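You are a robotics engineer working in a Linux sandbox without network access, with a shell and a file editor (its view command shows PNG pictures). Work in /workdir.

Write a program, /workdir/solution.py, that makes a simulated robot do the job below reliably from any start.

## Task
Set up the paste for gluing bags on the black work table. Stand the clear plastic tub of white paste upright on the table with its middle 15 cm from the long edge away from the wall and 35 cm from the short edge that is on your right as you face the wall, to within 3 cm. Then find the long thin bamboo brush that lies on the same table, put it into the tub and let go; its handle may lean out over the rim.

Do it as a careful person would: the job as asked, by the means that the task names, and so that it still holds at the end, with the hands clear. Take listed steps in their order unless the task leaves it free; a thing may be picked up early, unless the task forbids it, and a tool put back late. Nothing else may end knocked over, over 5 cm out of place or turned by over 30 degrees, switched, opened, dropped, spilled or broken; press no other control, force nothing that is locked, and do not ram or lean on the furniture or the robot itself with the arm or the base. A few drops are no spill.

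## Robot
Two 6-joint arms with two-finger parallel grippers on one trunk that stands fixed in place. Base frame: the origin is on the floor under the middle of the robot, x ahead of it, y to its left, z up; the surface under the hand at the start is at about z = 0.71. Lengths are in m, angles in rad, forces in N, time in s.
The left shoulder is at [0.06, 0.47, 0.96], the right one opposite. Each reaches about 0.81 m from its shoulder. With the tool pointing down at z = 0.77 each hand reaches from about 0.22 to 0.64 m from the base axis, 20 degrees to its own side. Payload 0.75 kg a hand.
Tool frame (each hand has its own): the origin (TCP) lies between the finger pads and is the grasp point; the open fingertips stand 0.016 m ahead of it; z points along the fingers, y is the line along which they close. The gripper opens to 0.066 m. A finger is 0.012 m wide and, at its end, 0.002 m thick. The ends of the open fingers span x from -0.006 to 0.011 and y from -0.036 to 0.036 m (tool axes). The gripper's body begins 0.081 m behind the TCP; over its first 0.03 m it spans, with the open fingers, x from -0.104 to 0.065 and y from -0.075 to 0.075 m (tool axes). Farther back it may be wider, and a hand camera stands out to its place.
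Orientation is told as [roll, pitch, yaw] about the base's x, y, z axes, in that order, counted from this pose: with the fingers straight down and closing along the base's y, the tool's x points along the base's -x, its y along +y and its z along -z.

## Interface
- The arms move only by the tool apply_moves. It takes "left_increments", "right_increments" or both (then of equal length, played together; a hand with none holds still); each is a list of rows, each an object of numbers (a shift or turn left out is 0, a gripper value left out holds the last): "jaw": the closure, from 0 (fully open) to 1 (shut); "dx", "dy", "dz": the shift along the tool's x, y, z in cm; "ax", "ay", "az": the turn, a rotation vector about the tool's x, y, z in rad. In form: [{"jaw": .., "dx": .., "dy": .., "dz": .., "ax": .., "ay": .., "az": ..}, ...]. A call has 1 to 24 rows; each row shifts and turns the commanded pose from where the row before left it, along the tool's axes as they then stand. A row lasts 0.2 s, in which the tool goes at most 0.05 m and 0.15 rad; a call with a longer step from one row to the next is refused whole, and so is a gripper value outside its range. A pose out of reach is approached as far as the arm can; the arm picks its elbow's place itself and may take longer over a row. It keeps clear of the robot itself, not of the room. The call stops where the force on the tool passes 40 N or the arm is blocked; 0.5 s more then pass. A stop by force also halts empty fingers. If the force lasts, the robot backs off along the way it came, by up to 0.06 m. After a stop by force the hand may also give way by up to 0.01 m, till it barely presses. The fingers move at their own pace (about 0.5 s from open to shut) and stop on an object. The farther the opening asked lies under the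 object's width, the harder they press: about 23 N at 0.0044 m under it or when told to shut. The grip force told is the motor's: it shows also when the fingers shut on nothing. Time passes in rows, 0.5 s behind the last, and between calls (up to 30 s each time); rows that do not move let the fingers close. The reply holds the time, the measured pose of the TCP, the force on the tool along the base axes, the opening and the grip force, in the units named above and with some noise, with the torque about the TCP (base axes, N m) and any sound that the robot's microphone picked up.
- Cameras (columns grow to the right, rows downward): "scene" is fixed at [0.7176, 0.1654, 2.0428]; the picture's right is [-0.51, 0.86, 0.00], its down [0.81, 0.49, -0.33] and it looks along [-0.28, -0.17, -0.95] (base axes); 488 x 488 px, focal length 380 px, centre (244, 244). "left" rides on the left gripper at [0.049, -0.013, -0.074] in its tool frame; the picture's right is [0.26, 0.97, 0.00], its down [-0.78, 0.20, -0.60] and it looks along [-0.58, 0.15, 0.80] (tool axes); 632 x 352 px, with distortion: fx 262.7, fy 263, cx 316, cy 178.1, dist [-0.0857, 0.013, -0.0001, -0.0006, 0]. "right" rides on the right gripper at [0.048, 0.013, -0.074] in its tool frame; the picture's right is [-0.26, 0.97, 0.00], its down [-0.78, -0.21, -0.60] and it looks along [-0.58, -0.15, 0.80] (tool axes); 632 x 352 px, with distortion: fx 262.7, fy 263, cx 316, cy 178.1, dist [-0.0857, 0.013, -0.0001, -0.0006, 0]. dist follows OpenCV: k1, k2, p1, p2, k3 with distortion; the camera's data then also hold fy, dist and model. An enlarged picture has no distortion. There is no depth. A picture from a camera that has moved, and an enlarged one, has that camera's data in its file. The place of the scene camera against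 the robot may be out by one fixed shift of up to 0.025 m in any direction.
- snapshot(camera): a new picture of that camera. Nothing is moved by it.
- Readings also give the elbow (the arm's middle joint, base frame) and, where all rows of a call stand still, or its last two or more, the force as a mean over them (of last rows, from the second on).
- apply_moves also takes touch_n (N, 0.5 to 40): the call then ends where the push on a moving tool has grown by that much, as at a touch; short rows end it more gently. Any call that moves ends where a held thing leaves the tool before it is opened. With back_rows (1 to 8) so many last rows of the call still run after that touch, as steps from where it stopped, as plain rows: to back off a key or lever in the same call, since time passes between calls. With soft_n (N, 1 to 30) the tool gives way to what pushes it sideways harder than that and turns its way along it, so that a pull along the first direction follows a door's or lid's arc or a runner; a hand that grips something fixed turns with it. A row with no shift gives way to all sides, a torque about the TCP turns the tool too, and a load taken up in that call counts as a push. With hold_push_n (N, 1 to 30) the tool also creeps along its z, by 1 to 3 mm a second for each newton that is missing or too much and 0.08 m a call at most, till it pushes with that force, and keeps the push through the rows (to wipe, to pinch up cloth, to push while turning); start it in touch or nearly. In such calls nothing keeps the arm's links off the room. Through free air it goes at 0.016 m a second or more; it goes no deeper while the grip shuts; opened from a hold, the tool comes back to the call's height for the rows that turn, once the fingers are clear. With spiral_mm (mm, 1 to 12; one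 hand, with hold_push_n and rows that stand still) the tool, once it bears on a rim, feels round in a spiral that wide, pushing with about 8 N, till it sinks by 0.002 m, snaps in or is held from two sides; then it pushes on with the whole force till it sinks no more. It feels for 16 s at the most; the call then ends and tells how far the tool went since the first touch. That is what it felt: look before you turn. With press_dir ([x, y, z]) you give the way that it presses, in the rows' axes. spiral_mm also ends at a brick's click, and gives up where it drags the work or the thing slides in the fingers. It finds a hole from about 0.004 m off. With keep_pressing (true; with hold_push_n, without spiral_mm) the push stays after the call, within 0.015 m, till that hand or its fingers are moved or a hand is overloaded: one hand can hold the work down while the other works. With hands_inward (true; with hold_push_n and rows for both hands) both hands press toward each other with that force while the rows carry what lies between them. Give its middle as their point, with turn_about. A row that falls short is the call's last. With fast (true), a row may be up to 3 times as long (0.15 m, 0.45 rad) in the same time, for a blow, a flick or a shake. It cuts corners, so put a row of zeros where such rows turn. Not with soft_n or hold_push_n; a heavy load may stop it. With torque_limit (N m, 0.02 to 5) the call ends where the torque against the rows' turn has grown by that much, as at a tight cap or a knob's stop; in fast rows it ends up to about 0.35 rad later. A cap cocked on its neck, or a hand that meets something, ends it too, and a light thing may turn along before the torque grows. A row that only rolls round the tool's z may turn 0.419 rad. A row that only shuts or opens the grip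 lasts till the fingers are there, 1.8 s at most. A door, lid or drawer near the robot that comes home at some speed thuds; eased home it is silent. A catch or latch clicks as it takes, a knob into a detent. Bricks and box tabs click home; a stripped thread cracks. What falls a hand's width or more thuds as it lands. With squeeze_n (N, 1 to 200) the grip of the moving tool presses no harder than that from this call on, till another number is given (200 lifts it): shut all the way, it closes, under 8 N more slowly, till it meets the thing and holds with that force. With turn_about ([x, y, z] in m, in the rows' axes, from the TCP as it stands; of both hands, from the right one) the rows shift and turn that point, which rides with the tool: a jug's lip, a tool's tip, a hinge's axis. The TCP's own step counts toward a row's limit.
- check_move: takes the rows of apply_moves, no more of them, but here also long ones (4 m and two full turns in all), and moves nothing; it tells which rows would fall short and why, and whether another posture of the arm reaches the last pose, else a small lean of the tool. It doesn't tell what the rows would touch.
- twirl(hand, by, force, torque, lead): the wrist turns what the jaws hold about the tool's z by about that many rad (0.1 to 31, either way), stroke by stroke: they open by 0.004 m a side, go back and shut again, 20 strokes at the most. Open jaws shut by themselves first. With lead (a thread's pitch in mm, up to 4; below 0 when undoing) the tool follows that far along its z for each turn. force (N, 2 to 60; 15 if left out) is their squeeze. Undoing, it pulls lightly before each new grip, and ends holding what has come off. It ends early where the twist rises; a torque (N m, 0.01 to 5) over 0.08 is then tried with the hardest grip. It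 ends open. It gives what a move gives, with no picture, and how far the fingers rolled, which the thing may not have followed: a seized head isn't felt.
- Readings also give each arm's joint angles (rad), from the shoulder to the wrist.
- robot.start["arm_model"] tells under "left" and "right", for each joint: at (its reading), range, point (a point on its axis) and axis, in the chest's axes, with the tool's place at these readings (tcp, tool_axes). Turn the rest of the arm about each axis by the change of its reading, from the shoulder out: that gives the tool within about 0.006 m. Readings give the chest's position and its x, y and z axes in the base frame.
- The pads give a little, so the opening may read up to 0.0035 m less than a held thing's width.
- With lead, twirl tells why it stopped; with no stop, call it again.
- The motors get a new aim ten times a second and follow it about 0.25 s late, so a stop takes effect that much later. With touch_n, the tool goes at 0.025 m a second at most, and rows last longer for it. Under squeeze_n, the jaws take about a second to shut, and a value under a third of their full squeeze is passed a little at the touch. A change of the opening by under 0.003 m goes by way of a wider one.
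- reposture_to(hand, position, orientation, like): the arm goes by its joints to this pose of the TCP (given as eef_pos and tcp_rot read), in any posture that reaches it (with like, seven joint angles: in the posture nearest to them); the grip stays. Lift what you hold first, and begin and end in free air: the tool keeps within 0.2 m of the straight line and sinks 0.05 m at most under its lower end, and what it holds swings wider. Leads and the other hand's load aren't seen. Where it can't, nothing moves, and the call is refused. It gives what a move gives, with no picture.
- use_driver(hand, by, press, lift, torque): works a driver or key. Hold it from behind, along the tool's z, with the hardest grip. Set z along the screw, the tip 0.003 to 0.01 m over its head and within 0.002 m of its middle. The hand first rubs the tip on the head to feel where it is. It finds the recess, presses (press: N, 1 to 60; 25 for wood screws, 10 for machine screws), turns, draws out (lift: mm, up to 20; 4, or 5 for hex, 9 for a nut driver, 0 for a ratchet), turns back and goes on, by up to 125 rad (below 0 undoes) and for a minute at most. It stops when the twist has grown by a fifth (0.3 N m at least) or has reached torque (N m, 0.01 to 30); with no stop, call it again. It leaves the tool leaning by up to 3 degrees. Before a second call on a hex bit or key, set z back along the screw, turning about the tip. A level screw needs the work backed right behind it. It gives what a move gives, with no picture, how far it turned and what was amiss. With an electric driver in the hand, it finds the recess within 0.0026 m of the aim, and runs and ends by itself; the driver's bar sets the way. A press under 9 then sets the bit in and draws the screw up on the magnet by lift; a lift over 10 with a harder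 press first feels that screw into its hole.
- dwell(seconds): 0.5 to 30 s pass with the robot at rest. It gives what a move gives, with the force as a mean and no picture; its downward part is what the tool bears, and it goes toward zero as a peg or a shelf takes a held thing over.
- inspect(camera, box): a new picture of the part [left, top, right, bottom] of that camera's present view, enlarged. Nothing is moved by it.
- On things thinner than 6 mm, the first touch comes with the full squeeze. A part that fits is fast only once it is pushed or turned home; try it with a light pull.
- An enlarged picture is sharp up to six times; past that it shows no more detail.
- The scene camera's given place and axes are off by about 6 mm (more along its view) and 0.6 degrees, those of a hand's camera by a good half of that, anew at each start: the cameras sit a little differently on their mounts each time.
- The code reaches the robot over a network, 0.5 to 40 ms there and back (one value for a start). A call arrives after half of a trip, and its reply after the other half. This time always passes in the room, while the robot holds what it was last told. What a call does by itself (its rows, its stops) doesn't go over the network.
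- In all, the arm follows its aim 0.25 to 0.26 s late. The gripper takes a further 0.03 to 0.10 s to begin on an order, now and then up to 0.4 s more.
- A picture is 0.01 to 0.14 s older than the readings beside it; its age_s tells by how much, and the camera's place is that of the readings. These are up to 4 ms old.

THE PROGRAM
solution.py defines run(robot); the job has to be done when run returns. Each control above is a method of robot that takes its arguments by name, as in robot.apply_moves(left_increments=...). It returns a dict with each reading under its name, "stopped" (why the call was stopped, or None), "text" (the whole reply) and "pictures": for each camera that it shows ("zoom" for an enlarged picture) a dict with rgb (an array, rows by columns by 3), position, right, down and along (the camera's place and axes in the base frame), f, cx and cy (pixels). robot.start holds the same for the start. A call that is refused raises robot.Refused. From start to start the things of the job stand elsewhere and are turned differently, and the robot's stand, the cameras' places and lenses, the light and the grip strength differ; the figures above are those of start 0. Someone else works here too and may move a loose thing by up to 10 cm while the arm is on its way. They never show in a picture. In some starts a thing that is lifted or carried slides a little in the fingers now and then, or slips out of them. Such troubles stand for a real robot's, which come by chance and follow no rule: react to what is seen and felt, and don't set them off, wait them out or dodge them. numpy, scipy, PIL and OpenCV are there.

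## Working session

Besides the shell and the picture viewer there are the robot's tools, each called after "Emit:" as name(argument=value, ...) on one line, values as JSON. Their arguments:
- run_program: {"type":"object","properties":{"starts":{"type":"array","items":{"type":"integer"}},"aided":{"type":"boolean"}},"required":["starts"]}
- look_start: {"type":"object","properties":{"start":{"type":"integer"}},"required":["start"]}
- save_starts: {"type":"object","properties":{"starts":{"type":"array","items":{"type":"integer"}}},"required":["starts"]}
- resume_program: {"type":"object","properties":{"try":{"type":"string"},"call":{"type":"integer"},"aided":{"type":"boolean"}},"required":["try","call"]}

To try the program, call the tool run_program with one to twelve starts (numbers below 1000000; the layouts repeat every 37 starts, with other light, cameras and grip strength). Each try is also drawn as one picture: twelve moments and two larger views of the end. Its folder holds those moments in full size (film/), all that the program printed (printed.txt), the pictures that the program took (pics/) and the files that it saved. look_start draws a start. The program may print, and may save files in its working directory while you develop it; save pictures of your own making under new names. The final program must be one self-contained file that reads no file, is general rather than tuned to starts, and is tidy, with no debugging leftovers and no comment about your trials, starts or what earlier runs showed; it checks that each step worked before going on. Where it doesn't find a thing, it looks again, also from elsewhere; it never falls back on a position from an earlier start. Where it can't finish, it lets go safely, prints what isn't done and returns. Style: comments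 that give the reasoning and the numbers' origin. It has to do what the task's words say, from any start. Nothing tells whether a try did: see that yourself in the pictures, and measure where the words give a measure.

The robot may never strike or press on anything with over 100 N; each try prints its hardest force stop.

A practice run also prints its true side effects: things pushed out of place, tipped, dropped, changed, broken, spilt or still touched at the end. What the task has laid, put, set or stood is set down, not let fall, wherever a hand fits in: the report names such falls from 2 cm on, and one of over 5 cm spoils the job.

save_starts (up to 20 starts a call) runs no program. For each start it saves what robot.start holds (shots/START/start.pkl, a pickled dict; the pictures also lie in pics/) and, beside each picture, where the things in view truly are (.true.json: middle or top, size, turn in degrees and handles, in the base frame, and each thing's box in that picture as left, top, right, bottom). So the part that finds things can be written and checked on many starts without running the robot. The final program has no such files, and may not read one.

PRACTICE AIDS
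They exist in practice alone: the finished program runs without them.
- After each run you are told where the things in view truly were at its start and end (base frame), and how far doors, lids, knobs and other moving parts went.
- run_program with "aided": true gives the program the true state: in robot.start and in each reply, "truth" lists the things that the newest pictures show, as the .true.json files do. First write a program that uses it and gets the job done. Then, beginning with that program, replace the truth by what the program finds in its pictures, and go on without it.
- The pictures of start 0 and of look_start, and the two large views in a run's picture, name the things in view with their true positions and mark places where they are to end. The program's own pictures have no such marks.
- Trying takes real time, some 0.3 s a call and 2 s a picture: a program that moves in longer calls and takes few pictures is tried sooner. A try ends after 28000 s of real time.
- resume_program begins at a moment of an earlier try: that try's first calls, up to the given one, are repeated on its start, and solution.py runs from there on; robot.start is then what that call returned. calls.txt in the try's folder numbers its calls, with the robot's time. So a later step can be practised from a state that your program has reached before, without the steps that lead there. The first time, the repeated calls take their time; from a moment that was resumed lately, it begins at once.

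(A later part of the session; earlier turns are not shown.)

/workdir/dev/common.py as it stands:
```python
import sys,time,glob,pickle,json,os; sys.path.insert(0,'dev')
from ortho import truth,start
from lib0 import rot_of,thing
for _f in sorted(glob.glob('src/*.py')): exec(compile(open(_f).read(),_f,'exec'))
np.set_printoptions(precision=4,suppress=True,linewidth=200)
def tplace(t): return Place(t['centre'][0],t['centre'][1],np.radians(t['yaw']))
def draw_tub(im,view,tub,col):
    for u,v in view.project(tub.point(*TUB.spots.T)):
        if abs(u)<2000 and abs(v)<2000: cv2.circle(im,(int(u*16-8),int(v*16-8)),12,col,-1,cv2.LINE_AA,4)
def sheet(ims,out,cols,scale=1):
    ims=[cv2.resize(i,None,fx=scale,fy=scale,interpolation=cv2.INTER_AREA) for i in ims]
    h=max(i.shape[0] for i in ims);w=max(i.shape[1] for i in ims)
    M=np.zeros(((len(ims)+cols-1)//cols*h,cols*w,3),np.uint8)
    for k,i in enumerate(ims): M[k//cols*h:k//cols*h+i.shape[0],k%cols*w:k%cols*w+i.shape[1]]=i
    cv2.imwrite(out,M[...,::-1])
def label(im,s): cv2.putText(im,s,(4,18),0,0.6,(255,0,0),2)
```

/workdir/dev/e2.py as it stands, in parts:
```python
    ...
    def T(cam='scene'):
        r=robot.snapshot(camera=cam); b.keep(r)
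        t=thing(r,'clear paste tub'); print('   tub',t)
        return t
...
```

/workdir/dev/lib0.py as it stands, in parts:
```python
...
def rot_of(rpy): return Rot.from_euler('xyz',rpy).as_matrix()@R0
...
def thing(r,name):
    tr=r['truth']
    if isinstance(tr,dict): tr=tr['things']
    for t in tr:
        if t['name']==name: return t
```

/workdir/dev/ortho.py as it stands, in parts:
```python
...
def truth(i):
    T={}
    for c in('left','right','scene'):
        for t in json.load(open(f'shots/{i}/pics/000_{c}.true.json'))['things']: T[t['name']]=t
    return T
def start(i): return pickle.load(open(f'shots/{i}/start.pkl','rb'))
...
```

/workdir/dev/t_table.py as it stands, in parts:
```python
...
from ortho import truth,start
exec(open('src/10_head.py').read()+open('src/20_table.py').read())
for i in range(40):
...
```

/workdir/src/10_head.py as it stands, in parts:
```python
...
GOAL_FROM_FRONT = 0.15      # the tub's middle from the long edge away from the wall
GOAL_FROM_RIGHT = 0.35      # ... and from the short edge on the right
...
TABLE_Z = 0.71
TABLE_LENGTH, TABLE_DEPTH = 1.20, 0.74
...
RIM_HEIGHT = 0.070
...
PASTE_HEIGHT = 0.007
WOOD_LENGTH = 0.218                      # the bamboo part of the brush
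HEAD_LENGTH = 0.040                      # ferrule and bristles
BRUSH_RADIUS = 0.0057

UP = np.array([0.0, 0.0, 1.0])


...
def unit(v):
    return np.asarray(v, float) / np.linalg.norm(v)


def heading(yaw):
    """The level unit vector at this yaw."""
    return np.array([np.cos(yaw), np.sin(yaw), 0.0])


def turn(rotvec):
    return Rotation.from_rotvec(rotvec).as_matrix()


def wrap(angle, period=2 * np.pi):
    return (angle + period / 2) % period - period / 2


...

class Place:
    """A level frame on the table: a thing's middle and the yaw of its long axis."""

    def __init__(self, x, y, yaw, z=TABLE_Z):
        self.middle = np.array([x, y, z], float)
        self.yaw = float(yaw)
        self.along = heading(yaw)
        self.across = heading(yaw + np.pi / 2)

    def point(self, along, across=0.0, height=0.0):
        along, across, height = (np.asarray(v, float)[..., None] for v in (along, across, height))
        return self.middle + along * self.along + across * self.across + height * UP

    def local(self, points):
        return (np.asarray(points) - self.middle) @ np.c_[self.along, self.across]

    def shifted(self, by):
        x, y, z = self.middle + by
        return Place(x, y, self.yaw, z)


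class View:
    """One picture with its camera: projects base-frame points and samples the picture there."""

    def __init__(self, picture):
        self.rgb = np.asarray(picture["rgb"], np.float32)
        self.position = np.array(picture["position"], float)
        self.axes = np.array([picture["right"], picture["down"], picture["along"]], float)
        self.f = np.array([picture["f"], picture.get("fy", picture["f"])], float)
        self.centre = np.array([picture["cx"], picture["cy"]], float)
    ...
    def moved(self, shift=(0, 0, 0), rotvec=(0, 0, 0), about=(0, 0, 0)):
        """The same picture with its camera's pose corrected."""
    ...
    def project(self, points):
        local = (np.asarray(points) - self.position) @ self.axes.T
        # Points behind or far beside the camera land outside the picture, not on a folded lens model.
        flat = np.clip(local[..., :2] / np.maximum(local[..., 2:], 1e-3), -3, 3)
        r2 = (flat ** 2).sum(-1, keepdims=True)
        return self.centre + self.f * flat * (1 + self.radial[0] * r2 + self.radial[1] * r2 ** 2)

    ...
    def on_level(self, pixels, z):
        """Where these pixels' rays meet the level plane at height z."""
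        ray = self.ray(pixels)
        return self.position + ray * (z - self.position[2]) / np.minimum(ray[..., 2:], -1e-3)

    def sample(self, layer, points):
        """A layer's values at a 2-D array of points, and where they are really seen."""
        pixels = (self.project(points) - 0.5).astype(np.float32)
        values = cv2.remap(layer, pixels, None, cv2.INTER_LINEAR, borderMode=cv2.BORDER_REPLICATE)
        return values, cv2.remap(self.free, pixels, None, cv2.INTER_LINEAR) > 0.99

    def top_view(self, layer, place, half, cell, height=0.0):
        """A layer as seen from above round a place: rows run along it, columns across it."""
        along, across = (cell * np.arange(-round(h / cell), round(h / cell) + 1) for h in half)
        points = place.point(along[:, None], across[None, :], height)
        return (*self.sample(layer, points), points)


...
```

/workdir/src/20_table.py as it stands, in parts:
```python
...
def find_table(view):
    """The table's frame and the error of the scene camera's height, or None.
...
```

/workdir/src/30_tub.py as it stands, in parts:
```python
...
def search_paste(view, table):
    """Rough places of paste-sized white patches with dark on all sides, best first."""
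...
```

View /workdir/dev/m1.png

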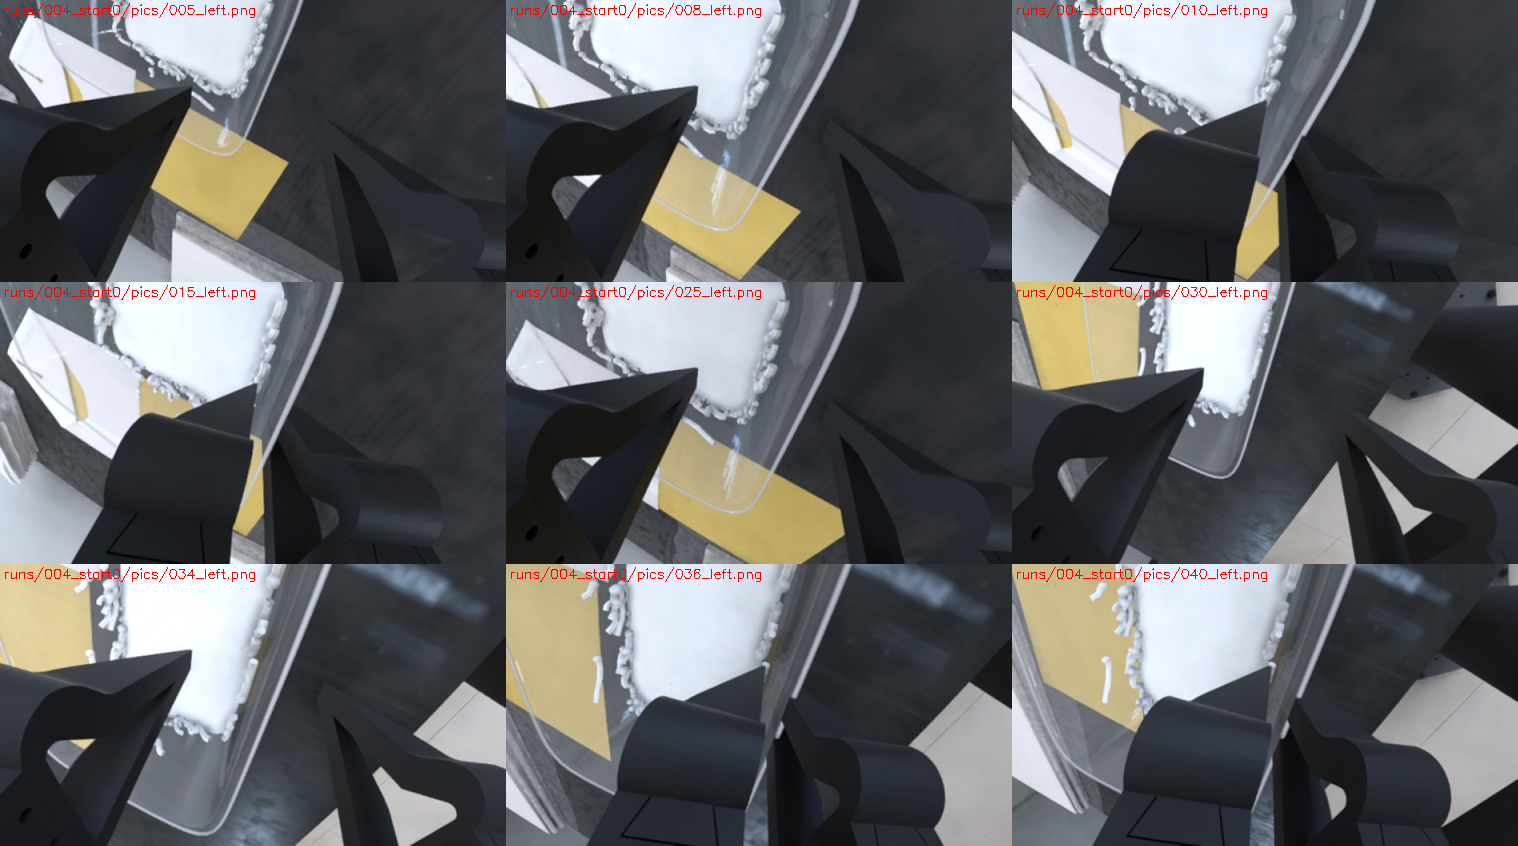

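```bash
cd /workdir; cat > dev/t_tubh.py <<'E'
exec(open('dev/common.py').read())
def mask(view,tcp,R,opening):
    for s in (-1,1):
        pts=[(x,s*(opening/2+y),z) for z,xs,ys in ((0.019,(-0.008,0.012),(-0.002,0.006)),(-0.03,(-0.022,0.024),(-0.002,0.045)),(-0.07,(-0.04,0.02),(-0.002,0.07))) for x in xs for y in ys]
        px=view.project(tcp+np.array(pts)@R.T)
        cv2.fillConvexPoly(view.free,cv2.convexHull(px.astype(np.int32)),0)
L=pickle.load(open('runs/004_start0/log.pkl','rb'))
ims=[]
for k,l in enumerate(L):
    if 'left_opening' in l: last=l
    if 'left' in l['pictures'] and k in(3,6,8,25,28,30):
        v=View(l['pictures']['left']);t=tplace(thing(l,'clear paste tub'));tcp=np.array(last['left_eef_pos'])
        mask(v,tcp,rot_of(last['left_tcp_rot']),last['left_opening'])
        q,rv,sh=TUB.fit(v,t,(0.02,0.012,0.006,0.004),tcp)
        print(k,(q.middle-t.middle)*1000,np.degrees(q.yaw-t.yaw),np.degrees(rv),sh)
        im=l['pictures']['left']['rgb'].copy();im[v.free<1,2]=140;draw_tub(im,v,t,(255,0,0));draw_tub(im,v.moved(rotvec=rv,about=tcp),q,(0,255,0));ims.append(im)
sheet(ims,'dev/m1.png',3)
for i in range(40):
    s=start(i);T=truth(i);t=tplace(T['clear paste tub'])
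    v=View(s['pictures']['left']);tcp=np.array(s['left_eef_pos']);mask(v,tcp,rot_of(s['left_tcp_rot']),0.066)
    q,rv,sh=TUB.fit(v,t,(0.03,0.02,0.012,0.006,0.004),tcp)
    c=v.moved(rotvec=rv,about=tcp)
    d=(v.on_level(c.project(q.middle),0.71)-t.middle)
    print(i,((q.middle-t.middle)*1000).round(0),np.degrees(q.yaw-t.yaw).round(1),np.degrees(rv).round(1),round(sh,2),'apparent',(d*1000).round(0)[:2])
E
python3 dev/t_tubh.py
```

```text
3 [-16.7306   0.432   -7.4618] -3.4846566857446124 [-0.937   4.6358  0.    ] 0.8333333333333334
6 [-6.5463 -1.0869 -8.2914] -5.16979254820164 [-0.4312  1.8867  0.    ] 0.8333333333333334
8 [-15.8273   1.5048  -0.6753] -1.7652704979207625 [-1.6111 -0.007   0.    ] 0.16666666666666666
25 [ 4.1172  6.8818 -1.9539] -3.5103155357037603 [-0.8814  0.3774  0.    ] 0.8666666666666667
28 [ 2.8722 10.2136 -3.2578] -3.388959016905499 [-1.7807  0.2504  0.    ] 1.0
30 [ 2.932  -6.0311  1.0916] -4.175079554579238 [-1.6127  0.0521  0.    ] 0.23333333333333334
0 [ 7. 14. 88.] -5.8 [ 1.4 -5.1  0. ] 0.23 apparent [18. 33.]
1 [-25. -23.   3.] -3.3 [-2.4  2.1  0. ] 0.28 apparent [-8. -9.]
2 [ 2. -6.  4.] 2.0 [-0.   0.5  0. ] 1.0 apparent [ 5. -6.]
3 [-18.   1.  -0.] -0.1 [1.6 5.  0. ] 1.0 apparent [ 7. -7.]
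4 [-7.  4. 14.] 0.4 [-0.6  1.2  0. ] 1.0 apparent [-1. 13.]
5 [-0. -8. -7.] -1.4 [0.7 2.4 0. ] 0.99 apparent [ 12. -12.]
6 [-7.  2.  3.] -1.0 [-1.1  3.2  0. ] 1.0 apparent [9. 8.]
7 [ 0. 15.  6.] 0.5 [ 3.3 -0.4  0. ] 0.65 apparent [-1. -3.]
8 [-0.  5.  2.] -3.1 [1.4 1.7 0. ] 0.99 apparent [ 7. -1.]
9 [ 1.  4. -1.] 2.2 [-0.1 -0.6  0. ] 1.0 apparent [-3.  5.]
10 [-4. 14.  6.] 2.9 [-0.1 -0.4  0. ] 0.77 apparent [-3. 15.]
11 [9. 1. 3.] 0.2 [-1.7  0.6  0. ] 0.95 apparent [14. 12.]
12 [ 1.  6. -5.] 3.2 [-1.2 -1.7  0. ] 0.99 apparent [-12.  13.]
13 [-10. -27.  -3.] 4.8 [-3.6  2.1  0. ] 1.0 apparent [-0. -9.]
14 [6. 2. 2.] -2.0 [-0.6  4.6  0. ] 0.71 apparent [39.  6.]
15 [ -1. -11.   1.] 0.1 [1.6 0.6 0. ] 0.42 apparent [  3. -18.]
16 [-0. -5.  6.] -0.2 [ 1.5 -1.1  0. ] 1.0 apparent [ -6. -13.]
17 [ 5. 15.  2.] 6.4 [ 0.3 -4.3  0. ] 0.72 apparent [-15.  14.]
18 [-5. -2. -9.] -3.2 [-3.1  2.4  0. ] 0.99 apparent [ 7. 15.]
19 [12.  6. -1.] -2.3 [-1.2 -2.9  0. ] 0.97 apparent [-5. 12.]
20 [-10.   6.   4.] -0.7 [ 3.2 -1.7  0. ] 1.0 apparent [-17.  -8.]
21 [-5. -1.  3.] 1.1 [-0.3  1.1  0. ] 0.92 apparent [1. 1.]
22 [  1. -14.   0.] -1.5 [-3.1  0.3  0. ] 0.73 apparent [ 2. -0.]
23 [  8. -10.  -2.] -2.1 [0.7 2.6 0. ] 1.0 apparent [ 23. -14.]
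24 [-5. -6. -2.] 2.3 [1.3 1.  0. ] 0.98 apparent [  0. -15.]
25 [ -5. -15.  -2.] 0.8 [-0.1  4.   0. ] 1.0 apparent [ 13. -15.]
26 [-3.  1.  4.] 1.6 [ 2.4 -1.1  0. ] 0.97 apparent [ -9. -14.]
27 [-11.  12.   5.] -0.6 [3.8 3.5 0. ] 0.99 apparent [ 7. -8.]
28 [-14.   7.   4.] 2.1 [3.2 2.1 0. ] 1.0 apparent [-4. -8.]
29 [ 2. 11.  2.] -2.2 [1.  3.4 0. ] 0.69 apparent [21.  8.]
30 [3. 4. 8.] 2.0 [ 0.7 -2.3  0. ] 0.99 apparent [-6.  1.]
31 [-5. 10. -1.] 3.8 [ 4.2 -1.7  0. ] 0.64 apparent [-13.  -9.]
32 [188.  -8.  -0.] 1.1 [ -5.3 -19.2   0. ] 0.34 apparent [14.  2.]
33 [4. 5. 3.] 3.1 [-2.  -1.2  0. ] 0.71 apparent [-2. 15.]
34 [-14. -39.   0.] 0.5 [-5.4  4.4  0. ] 1.0 apparent [  8. -12.]
35 [-5. -4.  5.] 2.9 [-0.1  3.   0. ] 1.0 apparent [12. -3.]
36 [ 1.  6. -4.] -0.7 [0.5 3.3 0. ] 0.68 apparent [21.  3.]
37 [14.  5.  4.] -3.6 [-0.8  0.2  0. ] 0.7 apparent [16. 10.]
38 [-10. -12.  -4.] -1.8 [-1.1 -0.1  0. ] 0.68 apparent [-13.  -6.]
39 [ 2. -8.  3.] 1.7 [-0.1  0.3  0. ] 1.0 apparent [ 3. -8.]
```

View /workdir/dev/m1.png

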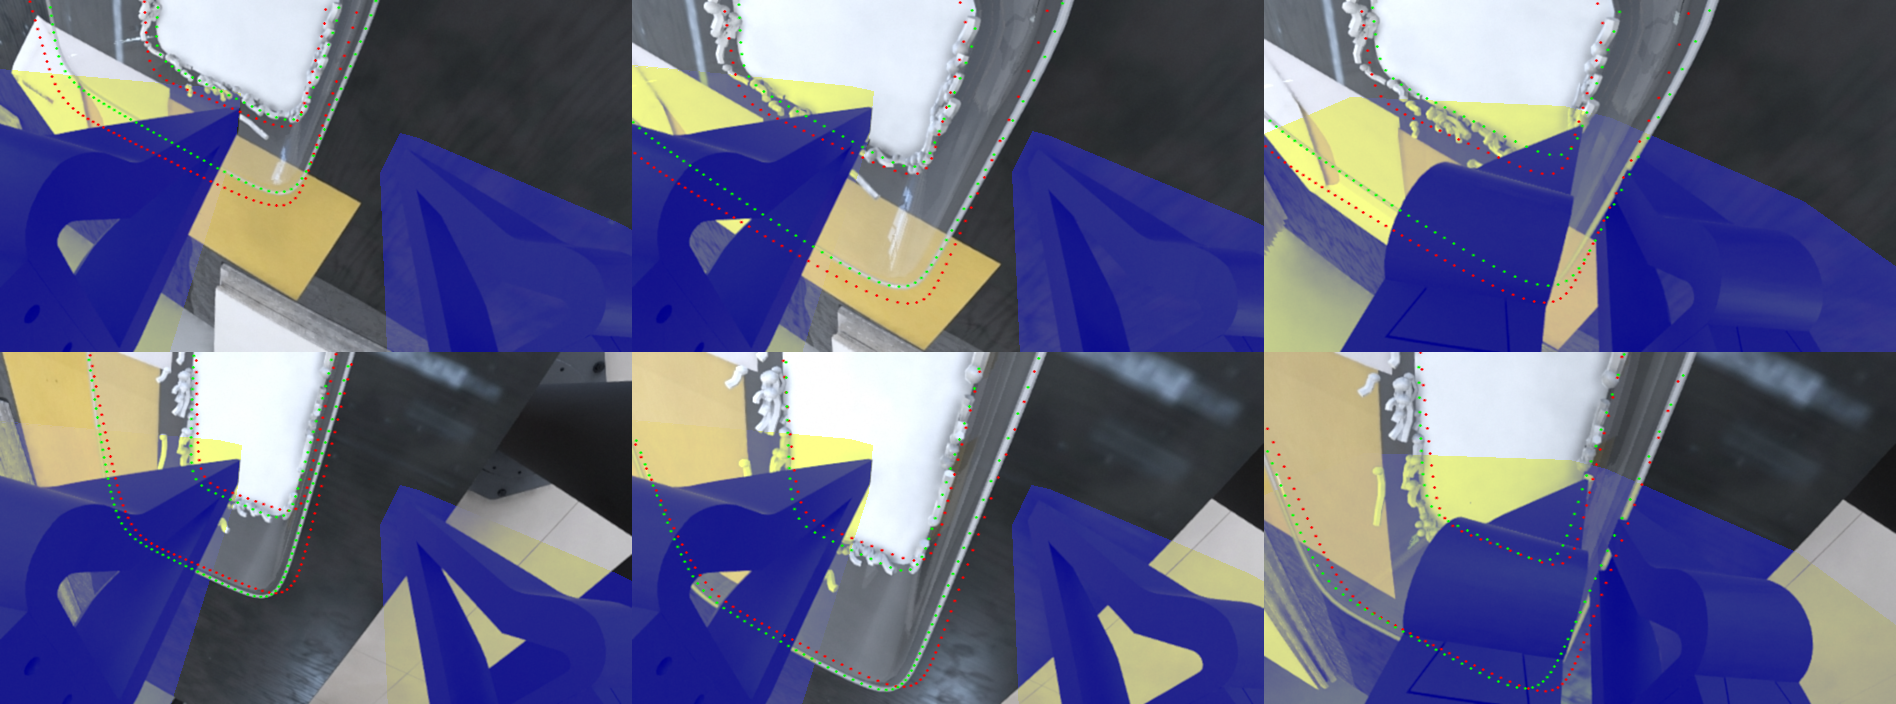

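```bash
cd /workdir; python3 - <<'E'
s=open('src/10_head.py').read()
old=s[s.index('class Place:'):s.index('class View:')]
new='''class Place:
    """A thing's frame: its middle, the yaw of its long axis and how steeply that axis rises."""

    def __init__(self, x, y, yaw, z=TABLE_Z, slope=0.0):
        self.middle = np.array([x, y, z], float)
        self.yaw, self.slope = float(yaw), float(slope)
        self.along = np.cos(slope) * heading(yaw) + np.sin(slope) * UP
        self.across = heading(yaw + np.pi / 2)

    @staticmethod
    def through(middle, direction):
        x, y, z = unit(direction)
        return Place(middle[0], middle[1], np.arctan2(y, x), middle[2], np.arcsin(z))

    def point(self, along, across=0.0, height=0.0):
        along, across, height = (np.asarray(v, float)[..., None] for v in (along, across, height))
        return self.middle + along * self.along + across * self.across + height * UP

    def local(self, points):
        return (np.asarray(points) - self.middle) @ np.c_[self.along, self.across]

    def shifted(self, by=(0, 0, 0), yaw=0.0):
        x, y, z = self.middle + by
        return Place(x, y, self.yaw + yaw, z, self.slope)


'''
s=s.replace(old,new)
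s=s.replace('''    def top_view(self''','''    def hide_fingers(self, tcp, tool, opening):
        """Marks the fingers as not free: two wedges that enclose them as the hand cameras show them."""
        sections = ((0.019, (-0.008, 0.010), 0.005), (-0.030, (-0.020, 0.020), 0.045),
                    (-0.070, (-0.040, 0.015), 0.070))       # tool z, span in x, thickness
        for side in (-1, 1):
            corners = [(x, side * (opening / 2 + y), z)
                       for z, span, thickness in sections for x in span for y in (-0.001, thickness)]
            pixels = self.project(tcp + np.array(corners) @ tool.T)
            cv2.fillConvexPoly(self.free, cv2.convexHull(pixels.astype(np.int32)), 0)

    def top_view(self''')
s=s.replace('''BRUSH_RADIUS = 0.0057
''','''BRUSH_RADIUS = 0.0057
BRUSH_HALF = (WOOD_LENGTH + HEAD_LENGTH) / 2
NECK = BRUSH_HALF - HEAD_LENGTH          # from the brush's middle to where the bamboo ends
''')
open('src/10_head.py','w').write(s)
E
cat > src/40_brush.py <<'E'


# --------------------------------------------------------------------------
# Finding the brush
# --------------------------------------------------------------------------

WOOD_CONTRAST = 0.15    # bamboo is warmer than table, paper and floor by about 0.5; grain is 0.05


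def wood_contrast(warmth, cell):
    """How much warmer a strip along the rows' direction is than both of its sides.

    Being thin tells the bamboo from the yellow card, whatever the colour of the light.
    """
    strip = cv2.blur(warmth, (int(0.006 / cell) | 1, 3))
    gap = round(0.013 / cell)
    return strip - np.maximum(np.roll(strip, gap, 1), np.roll(strip, -gap, 1))


def search_wood(view, area, half, turns, cell=0.003):
    """The most bamboo-like line with its middle within `half` of the area's, or None.

    The result has the area's height and slope, and its yaw plus one of `turns`.
    """
    size = np.hypot(*half) + WOOD_LENGTH / 2
    run = int(WOOD_LENGTH / cell) | 1
    best_score, best = 0.07, None      # at least 7 cm of full contrast: more than the bag's slit
    for yaw in turns:
        frame = area.shifted(yaw=yaw)
        warmth, seen, points = view.top_view(view.warmth, frame, (size, size), cell)
        seen = cv2.erode(seen.astype(np.uint8), np.ones((3, 9), np.uint8))
        wood = np.clip(wood_contrast(warmth, cell) / (2 * WOOD_CONTRAST), 0, 1) * seen
        score = cell * cv2.boxFilter(wood, -1, (1, run), normalize=False, borderType=cv2.BORDER_CONSTANT)
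        score[(np.abs(area.local(points)) > half).any(-1)] = 0
        index = np.unravel_index(np.argmax(score), score.shape)
        if score[index] > best_score:
            best_score, best = score[index], frame.shifted(points[index] - frame.middle)
    return best


def trace_wood(view, line):
    """Follows the bamboo along a rough line. Gives its two ends and whether each is a true one.

    An end is not a true one where the bamboo leaves the picture or goes behind a finger.
    The ends lie in the line's plane, in the line's direction; None if there's too little bamboo.
    """
    cell = 0.001
    for half_width in (0.030, 0.020, 0.020):
        warmth, seen, points = view.top_view(view.warmth, line, (0.26, half_width), cell)
        edge = 14                                # columns that have no neighbour on one side
        contrast = wood_contrast(warmth, cell)[:, edge:-edge]
        seen = seen[:, edge:-edge].all(1)
        level = np.median(np.sort(contrast.max(1) * seen)[-70:])
        if level < WOOD_CONTRAST:
            return None
        wood = seen & (contrast.max(1) > 0.5 * level)
        # Bridge glints and paste specks, then keep the longest stretch.
        wood = cv2.morphologyEx(wood[:, None].astype(np.uint8), cv2.MORPH_CLOSE, np.ones((7, 1), np.uint8))
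        count, labels = cv2.connectedComponents(wood)
        if count < 2:
            return None
        rows = np.flatnonzero(labels[:, 0] == 1 + np.argmax(np.bincount(labels[:, 0])[1:]))
        if len(rows) < 50:
            return None
        weight = np.maximum(contrast[rows] - 0.3 * level, 1e-6)
        offsets = (np.arange(contrast.shape[1]) - contrast.shape[1] // 2) * cell
        along = (rows - len(warmth) // 2) * cell
        centre = np.polyval(np.polyfit(along, weight @ offsets / weight.sum(1), 1), along[[0, -1]])
        ends = line.point(along[[0, -1]], centre)
        line = Place.through(ends.mean(0), ends[1] - ends[0])
    true_ends = [bool(seen[max(rows[0] - 8, 0)]), bool(seen[min(rows[-1] + 8, len(seen) - 1)])]
    return ends, true_ends


def head_evidence(view, ends):
    """For each end of the bamboo, how strongly something thin goes on beyond it."""
    evidence = []
    for end, other in (ends, ends[::-1]):
        beyond = Place.through(end, end - other)
        points = beyond.point(np.arange(0.005, HEAD_LENGTH - 0.008, 0.001)[:, None],
                              np.arange(-0.014, 0.0141, 0.001)[None, :])
        colour = np.log(view.sample(view.rgb, points)[0] + 10)
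        middle = colour[:, 11:18]
        differs = [np.abs(middle - side.mean(1, keepdims=True)).mean((1, 2))
                   for side in (colour[:, :5], colour[:, -5:])]
        evidence.append(np.minimum(*differs).mean())    # an edge behind it differs on one side only
    return evidence
E
cat > dev/t_brush.py <<'E'
exec(open('dev/common.py').read())
C=pickle.load(open('dev/tables.pkl','rb'))
for i in range(40):
    s=start(i);T=truth(i);tb=T['black work table']
    m,yaw,dz=C[i];P=Place(*m[:2],yaw)
    v=View(s['pictures']['scene']).moved(shift=dz*UP)
    t=time.time()
    l=search_wood(v,P.shifted(UP*BRUSH_RADIUS),(0.62,0.39),np.radians(np.arange(0,180,4)),0.004)
    t=time.time()-t
    if l is None: print(i,None);continue
    r=trace_wood(v,l)
    if r is None: print(i,'notrace');continue
    ends,te=r; ev=head_evidence(v,ends)
    if ev[0]>ev[1]: ends=ends[::-1]
    b=Place.through(ends[0]+unit(ends[1]-ends[0])*BRUSH_HALF,ends[1]-ends[0])
    TP=Place(*tb['top'][:2],np.radians(tb['yaw'])); br=T['bamboo paste brush']
    e=P.local(b.middle)-TP.local(br['centre'])
    print(i,(e*1000).round(0),round(np.degrees(wrap(b.yaw-P.yaw-np.radians(br['yaw']-tb['yaw']))),1),'len',round(np.linalg.norm(ends[1]-ends[0])*1000),te,np.round(sorted(ev),2),round(t,1))
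E
python3 dev/t_brush.py
```

```text
0 [-0.  6.] 0.1 len 220 [True, True] [0.02 0.28] 1.0
1 [ 0. -7.] 0.9 len 223 [True, True] [0.01 0.81] 1.0
2 [-1.  3.] 0.1 len 220 [True, True] [0.02 0.74] 1.0
3 [5. 3.] 0.0 len 220 [True, True] [0.03 0.78] 0.9
4 [-4. -1.] 0.1 len 218 [True, True] [0.04 0.35] 0.9
5 [-18.  42.] 0.8 len 170 [True, True] [0.05 0.69] 0.9
6 [14. -1.] -0.7 len 220 [True, True] [0.02 0.5 ] 0.9
7 [2. 0.] -0.0 len 213 [True, True] [0.01 0.74] 0.9
8 [2. 5.] 0.4 len 218 [True, True] [0.02 0.86] 1.0
9 [-1.  6.] -0.4 len 221 [True, True] [0.04 0.72] 1.0
10 [3. 7.] 0.7 len 220 [True, True] [0.02 0.97] 0.9
11 [9. 1.] 0.8 len 222 [True, True] [0.03 0.8 ] 1.0
12 [-2.  7.] 0.7 len 222 [True, True] [0.06 0.84] 1.0
13 [-1. -4.] -0.0 len 218 [True, True] [0.03 0.54] 0.9
14 [2. 4.] -0.2 len 214 [True, True] [0.05 0.88] 0.9
15 [-1.  8.] 0.4 len 224 [True, True] [0.15 0.52] 0.9
16 [0. 3.] -0.8 len 219 [True, True] [0.02 0.64] 0.9
17 [9. 4.] 0.3 len 221 [True, True] [0.03 0.65] 0.9
18 [-4.  1.] 0.2 len 220 [True, True] [0.04 0.79] 1.0
19 [1. 5.] 0.5 len 224 [True, True] [0.02 0.58] 1.0
20 [-1. -4.] 0.1 len 219 [True, True] [0.05 0.54] 1.0
21 [ 5. -9.] 0.6 len 225 [True, True] [0.02 0.58] 1.0
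22 [-2.  6.] -0.1 len 221 [True, True] [0.03 0.56] 1.1
23 [5. 6.] -0.4 len 224 [True, True] [0.03 0.78] 1.0
24 [-4.  1.] 0.3 len 221 [True, True] [0.08 0.88] 0.9
25 [ 8. -1.] -0.1 len 221 [True, True] [0.02 0.75] 1.0
26 [7. 1.] 0.1 len 221 [True, True] [0.03 0.48] 0.9
27 [-1.  6.] 0.0 len 220 [True, True] [0.13 0.64] 1.0
28 [4. 8.] -0.4 len 178 [True, True] [0.03 0.15] 1.0
29 [-2.  3.] 0.0 len 210 [True, True] [0.03 0.11] 1.0
30 [8. 0.] 0.5 len 221 [True, True] [0.01 0.59] 1.0
31 [ 1. -6.] 0.3 len 222 [True, True] [0.03 0.74] 1.0
32 [ 2. -1.] 0.4 len 211 [True, True] [0.03 0.9 ] 1.0
33 [1. 0.] 0.5 len 216 [True, True] [0.01 0.72] 1.1
34 None
35 [-15.  64.] 0.3 len 150 [True, True] [0.12 0.82] 1.0
36 [1. 5.] 0.3 len 220 [True, True] [0.02 0.88] 1.0
37 [-1.  3.] 0.3 len 218 [True, True] [0.03 0.32] 0.9
38 [-0. -4.] 0.8 len 220 [True, True] [0.03 0.74] 1.0
39 [-0.  4.] -0.4 len 219 [True, True] [0.04 0.83] 1.0
```

```bash
cd /workdir; sed -i 's/^WOOD_LENGTH = 0.218  /WOOD_LENGTH = 0.220  /' src/10_head.py
cat > src/50_arm.py <<'E'


# --------------------------------------------------------------------------
# The arms
# --------------------------------------------------------------------------

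TOOL_DOWN = np.diag([-1.0, 1.0, -1.0])   # the tool's axes (columns) at roll, pitch and yaw 0
FULL_OPENING = 0.066
FINGERTIP = 0.016          # ahead of the TCP
WRIST_BEHIND_TCP = 0.200   # from the arm model
WRIST_REACH = 0.595        # upper arm and forearm make 0.606; the rest is kept for corrections
TWIST_LIMIT = 2.88         # the last joint turns 3.05 either way; likewise


class Trouble(Exception):
    """A step did not work out, and the table has to be looked at anew."""


class Pose:
    """A place of the TCP and the tool's axes as columns."""

    def __init__(self, point, axes):
        self.point, self.axes = np.array(point, float), axes

    @staticmethod
    def facing(point, yaw, lean=(0, 0, 0)):
        """Fingers down and the hand's camera looking along `yaw`, then leant by a rotation vector."""
        return Pose(point, turn(lean) @ turn(yaw * UP) @ TOOL_DOWN)

    def shifted(self, by):
        return Pose(self.point + by, self.axes)

    def backed(self, distance):
        return self.shifted(-distance * self.axes[:, 2])

    @property
    def wrist(self):
        return self.backed(WRIST_BEHIND_TCP).point

    def lean_and_yaw(self):
        axis = np.cross(-UP, self.axes[:, 2])
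        lean = axis / np.sinc(np.arccos(np.clip(-self.axes[2, 2], -1, 1)) / np.pi)
        level = turn(-lean) @ self.axes @ TOOL_DOWN
        return lean, np.arctan2(level[1, 0], level[0, 0])


class Arm:
    """Moves one arm to poses in the base frame.

    The rows of a call go on from the last commanded pose, which the soft joints trail by up to
    a centimetre. So that pose is kept here as `aim`, and `settle` takes out what is left.
    """

    def __init__(self, robot, side, readings):
        self.robot, self.side, self.readings = robot, side, readings
        self.shoulder = np.add(robot.start["chest position"], robot.start["arm_model"][side]["point"][1])
        self.aim = self.pose

    @property
    def pose(self):
        axes = Rotation.from_euler("xyz", self.readings[self.side + "_tcp_rot"]).as_matrix() @ TOOL_DOWN
        return Pose(self.readings[self.side + "_eef_pos"], axes)

    @property
    def opening(self):
        return self.readings[self.side + "_opening"]

    def stretch(self, pose):
        return np.linalg.norm(pose.wrist - self.shoulder)

    def azimuth(self, pose):
        x, y, _ = pose.wrist - self.shoulder
        return np.arctan2(y, x)

    def twist(self, pose):
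        """About what the last joint reads in this pose."""
        return wrap(pose.lean_and_yaw()[1] - self.azimuth(pose))

    def rows(self, start, poses, step, turn_step):
        """Rows along straight lines. The hand turns the way round that the last joint allows."""
        rows = []
        for end in poses:
            first, last = (np.r_[p.point, p.lean_and_yaw()[0], self.azimuth(p) + self.twist(p)]
                           for p in (start, end))
            change = last - first
            angle = np.linalg.norm(change[3:6]) + abs(change[6])
            count = int(max(np.linalg.norm(change[:3]) / step, angle / turn_step)) + 1
            for state in np.linspace(first, last, count + 1)[1:]:
                pose = Pose.facing(state[:3], state[6], state[3:6])
                shift = 100 * start.axes.T @ (pose.point - start.point)
                spin = Rotation.from_matrix(start.axes.T @ pose.axes).as_rotvec()
                rows.append(dict(zip(("dx", "dy", "dz", "ax", "ay", "az"), np.r_[shift, spin].tolist())))
                start = pose
        return rows

    def can_follow(self, *poses):
        if any(self.stretch(p) > WRIST_REACH or abs(self.twist(p)) > TWIST_LIMIT for p in poses):
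            return False
        reply = self.robot.check_move(**{self.side + "_increments": self.rows(self.aim, poses, 1.0, 1.2)})
        return "would fall short" not in reply["text"]

    def play(self, rows, **options):
        """Runs rows. Gives the reason if the robot stopped them."""
        for first in range(0, len(rows), 24):
            reply = self.robot.apply_moves(**{self.side + "_increments": rows[first:first + 24]}, **options)
            self.readings.update(reply)
            if reply["stopped"]:
                self.aim = self.pose
                return reply["stopped"]
        return None

    def move(self, *poses, step=0.04, opening=None):
        rows = self.rows(self.aim, poses, step, min(3.5 * step, 0.14))
        if opening is not None:
            rows[0]["jaw"] = 1 - opening / FULL_OPENING
        self.aim = poses[-1]
        stopped = self.play(rows)
        # The joints' give explains 1 to 2 cm; more means that the arm was kept from its way.
        if stopped or np.linalg.norm(self.pose.point - poses[-1].point) > 0.035:
            self.aim = self.pose
            raise Trouble(f"the {self.side} arm stopped: {stopped or 'short of its aim'}")

    def settle(self, pose, tolerance=0.003):
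        """Adds what is missing to the aim until the readings say that the tool is there."""
        for _ in range(3):
            missing = pose.point - self.pose.point
            if np.linalg.norm(missing) < tolerance:
                return
            self.move(Pose(self.aim.point + 0.9 * missing, pose.axes @ self.pose.axes.T @ self.aim.axes))

    def grip(self, opening):
        stopped = self.play([{"jaw": 1 - opening / FULL_OPENING}])
        if stopped:
            raise Trouble(f"the {self.side} hand stopped: {stopped}")

    def touch_down(self, rows):
        """Creeps along the fingers for so many rows, until they rest on something with 2 N."""
        stopped = self.play([{"dz": 0.0}] * rows, hold_push_n=2)
        self.aim = self.pose
        if stopped:
            raise Trouble(f"the {self.side} arm stopped: {stopped}")

    def look(self):
        view = View(self.robot.snapshot(camera=self.side)["pictures"][self.side])
        view.hide_fingers(self.pose.point, self.pose.axes, self.opening)
        return view

    def park(self):
        """Over the robot's own bench: clear of the room, and out of the scene camera's way."""
        home = Pose.facing((0.12, 0.22 * np.sign(self.shoulder[1]), 1.02), 0.0)
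        if np.linalg.norm(self.pose.point - home.point) < 0.03:
            return
        # Straight up first, till the fingers are higher than anything on the table.
        rise = max(TABLE_Z + 0.2 - self.aim.point[2], 0.0)
        self.move(self.aim.shifted(rise * UP), home)
E
cat > src/60_job.py <<'E'


class Job:
    def __init__(self, robot):
        self.robot = robot
        readings = dict(robot.start)
        self.arms = [Arm(robot, side, readings) for side in ("left", "right")]
        self.table = None
        self.offset = np.zeros(3)

    def scene(self):
        view = View(self.robot.snapshot(camera="scene")["pictures"]["scene"])
        if self.table is None:
            self.table, self.camera_rise = find_table(view)
        return view.moved(shift=self.camera_rise * UP)

    def close_up(self, view, point, radius):
        middle = view.project(point)
        half = max(radius * view.f[0] / np.linalg.norm(point - view.position), 20)
        corner = np.clip(middle - half, 0, view.size - 2 * half)
        box = [int(v) for v in np.r_[corner, corner + 2 * half]]
        return View(self.robot.inspect(camera="scene", box=box)["pictures"]["zoom"]).moved(shift=self.camera_rise * UP)

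    def survey(self):
        for arm in self.arms:
            arm.park()
        view = self.scene()
        tub = search_paste(view, self.table)[0]
        tub, _, share = TUB.fit(self.close_up(view, tub.point(0, 0, 0.035), 0.17), tub, (0.02, 0.012, 0.006, 0.004))
        line = search_wood(view, self.table.shifted(UP * BRUSH_RADIUS), (0.62, 0.39), np.radians(np.arange(0, 180, 4)), 0.004)
        zoom = self.close_up(view, line.middle, 0.19)
        ends, _ = trace_wood(zoom, line)
        evidence = head_evidence(zoom, ends)
        if evidence[0] > evidence[1]:
            ends = ends[::-1]
        brush = Place.through(ends[0] + unit(ends[1] - ends[0]) * BRUSH_HALF, ends[1] - ends[0])
        print('survey tub', tub.middle, np.degrees(tub.yaw), share, 'brush', brush.middle, np.degrees(brush.yaw), np.linalg.norm(ends[1] - ends[0]), evidence)
        return tub, brush

    def see_tub(self, arm, guess):
        view = arm.look()
        best = None
        for d in ((0, 0), (0.025, 0), (-0.025, 0), (0, 0.025), (0, -0.025)):
            r = TUB.fit(view, guess.shifted((*d, 0)), (0.03, 0.02, 0.012, 0.006, 0.004), arm.pose.point)
            if best is None or r[2] > best[2]:
                best = r
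        print('see_tub', (best[0].middle - guess.middle) * 1000, np.degrees(best[0].yaw - guess.yaw), np.degrees(best[1]), best[2])
        if best[2] < 0.4:
            raise Trouble('tub not seen')
        return best[0]

    def move_tub(self, tub, goal):
        arm = self.arms[0]
        if tub.along[1] < 0:
            tub = tub.shifted(yaw=np.pi)
        goal = Place(*goal.middle[:2], tub.yaw + wrap(goal.yaw - tub.yaw, np.pi))

        def grasp(t):
            return Pose.facing(t.point(0.094, 0, 0.056), t.yaw - np.pi / 2, np.radians(27) * t.across)

        guess = tub.shifted(self.offset)
        g = grasp(guess)
        look = Pose(guess.point(0, 0, 0.035) - g.axes @ (-0.09, 0, 0.18), g.axes)
        print('can', arm.can_follow(look, g.backed(0.05), g, grasp(goal)))
        arm.move(look, opening=FULL_OPENING)
        seen = self.see_tub(arm, guess)
        arm.move(grasp(seen).backed(0.05))
        seen = self.see_tub(arm, seen)
        self.offset = (seen.middle - tub.middle) * (1, 1, 0)
        arm.move(grasp(seen), step=0.015)
        arm.settle(grasp(seen))
        arm.grip(0)
        arm.look()
        end = grasp(goal.shifted(seen.middle - tub.middle, seen.yaw - tub.yaw))
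        arm.move(grasp(seen).shifted(0.025 * UP), step=0.01)
        arm.look()
        arm.move(end.shifted(0.025 * UP), step=0.02)
        arm.look()
        arm.move(end, step=0.008)
        arm.settle(end)
        arm.grip(0.05)
        arm.move(end.backed(0.07), step=0.02)

    def see_brush(self, arm, guess):
        view = arm.look()
        line = search_wood(view, guess, (0.06, 0.06), np.radians(np.arange(-15, 16, 3)))
        found = line and trace_wood(view, line)
        if not found:
            raise Trouble('brush not seen')
        ends, true = found
        along = unit(ends[1] - ends[0])
        brush = Place.through(ends[1] - NECK * along, along)
        print('see_brush', guess.local(brush.middle) * 1000, np.degrees(wrap(brush.yaw - guess.yaw)), true, np.linalg.norm(ends[1] - ends[0]))
        return brush

    def put_brush(self, brush, tub):
        arm = self.arms[1]

        def grasp(b):
            p = Pose.facing(b.middle + (FINGERTIP - BRUSH_RADIUS) * UP, b.yaw)
            t = arm.twist(p)
            return Pose.facing(p.point, b.yaw + np.clip(t, -TWIST_LIMIT, TWIST_LIMIT) - t)

        guess = brush.shifted(self.offset)
        arm.move(grasp(guess).shifted(0.11 * UP), opening=FULL_OPENING)
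        seen = self.see_brush(arm, guess)
        arm.move(grasp(seen).shifted(0.04 * UP), opening=0.04)
        seen = self.see_brush(arm, seen)
        g = grasp(seen)
        arm.move(g.shifted(0.012 * UP), step=0.012)
        arm.settle(g.shifted(0.012 * UP))
        arm.touch_down(10)
        arm.grip(0.02)
        arm.touch_down(4)
        arm.grip(0)
        arm.look()
        arm.move(arm.aim.shifted(0.04 * UP), step=0.012)
        arm.look()
        tub = tub.shifted(self.offset)
        options = []
        for t in (tub, tub.shifted(yaw=np.pi)):
            p = Pose.facing(t.middle, t.yaw)
            options.append((abs(arm.twist(p) - arm.twist(g)), t))
        tub = min(options, key=lambda o: o[0])[1]

        def laid(t):
            tip, rest = t.point(0.055, 0, PASTE_HEIGHT + BRUSH_RADIUS), t.point(-0.102, 0, RIM_HEIGHT + BRUSH_RADIUS + 0.004)
            b = Place.through(tip - BRUSH_HALF * unit(tip - rest), tip - rest)
            return Pose.facing(b.middle, b.yaw, -b.slope * b.across).backed(FINGERTIP - BRUSH_RADIUS)

        hover = laid(tub).shifted(0.10 * UP)
        arm.move(arm.aim.shifted(0.09 * UP), hover, step=0.025)
        self.robot.snapshot(camera='scene')
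        try:
            tub = self.see_tub(arm, tub)
        except Trouble:
            pass
        arm.move(laid(tub).shifted(0.03 * UP), step=0.015)
        arm.look()
        arm.move(laid(tub), step=0.008)
        arm.settle(laid(tub))
        arm.look()
        arm.grip(0.03)
        arm.move(arm.aim.backed(0.08), step=0.015)


def run(robot):
    job = Job(robot)
    try:
        tub, brush = job.survey()
        table = job.table
        goal = Place(*table.point(TABLE_LENGTH / 2 - GOAL_FROM_RIGHT, GOAL_FROM_FRONT - TABLE_DEPTH / 2)[:2], table.yaw)
        job.move_tub(tub, goal)
        tub, brush = job.survey()
        print('tub off', goal.local(tub.middle) * 1000)
        job.put_brush(brush, tub)
        tub, brush = job.survey()
        print('tub off', goal.local(tub.middle) * 1000)
    except Trouble as t:
        print('TROUBLE', t)
E
cat > dev/spy.py <<'E'


# ---- development only: logs every call beside the truth ----
import pickle as _pickle, traceback as _tb
np.set_printoptions(precision=4, suppress=True, linewidth=200)
_run = run
class _Spy:
    def __init__(s, robot):
        s._r, s.start, s.Refused, s.log = robot, robot.start, robot.Refused, []
        s.note('start', {}, robot.start)
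    def note(s, name, kw, r):
        s.log.append((name, kw, dict(r)))
        t = {x['name']: x for x in r.get('truth', []) or []}
        out = f"#{len(s.log)-1} {name[:5]}"
        if name == 'apply_moves':
            h = 'left' if 'left_increments' in kw else 'right'
            out += f" t={r['clock']} {h[0]} {r[h+'_eef_pos']} o={r[h+'_opening']} F={r[h+'_ft_force']}"
            if 'hold_push_n' in kw: out += ' push'
            if r['stopped']: out += f" STOP {r['stopped']}"
            extra = [k for k in r if not k.startswith(('left', 'right', 'chest')) and k not in ('clock', 'text', 'truth', 'pictures', 'stopped')]
            for k in extra: out += f" [{k}: {r[k]}]"
        elif name == 'check_move': out += ' ' + r['text'][:150]
        elif name == 'snapshot': out += ' ' + kw['camera']
        for k, n in (('clear paste tub', 'T'), ('bamboo paste brush', 'B')):
            if k in t:
                v = f" | {n} {t[k]['centre']} y{t[k]['yaw']:.0f} t{t[k]['tilt']} z{t[k]['foot_top_z'][0]}"
                if s.__dict__.get(n) != v: out += v
                s.__dict__[n] = v
        print(out)
    def __getattr__(s, name):
        f = getattr(s._r, name)
        def call(**kw):
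            r = f(**kw); s.note(name, kw, r); return r
        return call
def run(robot):
    spy = _Spy(robot)
    import builtins, sys, io
    buf = io.StringIO(); old = sys.stdout; sys.stdout = buf
    try:
        _run(spy)
    except Exception:
        print(_tb.format_exc()); buf.write('CRASH\n')
    finally:
        sys.stdout = old
        open('trace.txt', 'w').write(buf.getvalue())
        _pickle.dump(spy.log, open('log.pkl', 'wb'))
        print('\n'.join(l[:110] for l in buf.getvalue().splitlines()[-1:]))
E
cat > dev/build.sh <<'E'
#!/bin/bash
cd /workdir
if [ "$1" = spy ]; then cat src/*.py dev/spy.py $2 > solution.py; else cat src/*.py > solution.py; fi
python3 -c "import ast;ast.parse(open('solution.py').read())" && wc -l solution.py
E
chmod +x dev/build.sh; dev/build.sh spy
```

```text
802 solution.py
```

Emit:
run_program(starts=[0,2], aided=true)

```text
start 0: the program ran to its end; ended at 57 s after 52 calls; force stops 0; side effects: none; picture: runs/005_start0/film.png
truly, at the start (base frame, m): clear paste tub middle [0.402, 0.165, 0.745], turned -90.0 degrees; black work table top [0.61, 0.1, 0.71], turned -90.0 degrees; bamboo paste brush middle [0.472, -0.434, 0.715], turned -145.0 degrees; unfinished paper bag middle [0.598, -0.035, 0.712], its own corners [[0.594, -0.1, 0.716], [0.602, -0.1, 0.716], [0.703, 0.1, 0.711], [0.493, 0.1, 0.711]], 85% lying open
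truly, at the end (base frame, m): clear paste tub middle [0.389, -0.156, 0.745], turned -91.0 degrees; black work table top [0.61, 0.1, 0.71], turned -90.0 degrees; bamboo paste brush middle [0.524, -0.423, 0.716], turned -145.0 degrees
#0 start | T [0.402, 0.165, 0.745] y-90 t0 z0.71 | B [0.472, -0.434, 0.715] y-145 t0 z0.709
tub off [ 7.2701 -1.7402]

start 2: the program ran to its end; ended at 55 s after 52 calls; force stops 0; side effects: none; picture: runs/005_start2/film.png
truly, at the start (base frame, m): clear paste tub middle [0.364, 0.035, 0.745], turned -90.0 degrees; black work table top [0.61, 0.15, 0.71], turned -90.0 degrees; bamboo paste brush middle [0.456, -0.3, 0.715], turned -172.0 degrees; unfinished paper bag middle [0.598, 0.015, 0.712], its own corners [[0.594, -0.05, 0.716], [0.602, -0.05, 0.716], [0.703, 0.15, 0.711], [0.493, 0.15, 0.711]], 85% lying open; yellow card former middle [0.598, 0.142, 0.711], turned 0.0 degrees
truly, at the end (base frame, m): clear paste tub middle [0.363, 0.041, 0.745], turned -95.0 degrees; black work table top [0.61, 0.15, 0.71], turned -90.0 degrees; bamboo paste brush middle [0.357, -0.008, 0.766], turned 90.0 degrees; unfinished paper bag middle [0.598, 0.015, 0.712], its own corners [[0.594, -0.05, 0.716], [0.602, -0.05, 0.716], [0.703, 0.15, 0.711], [0.493, 0.15, 0.711]], 85% lying open; yellow card former middle [0.598, 0.142, 0.711], turned 0.0 degrees
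#0 start | T [0.364, 0.035, 0.745] y-90 t0 z0.71 | B [0.456, -0.3, 0.715] y-172 t0 z0.709
TROUBLE the right arm stopped: short of its aim
```

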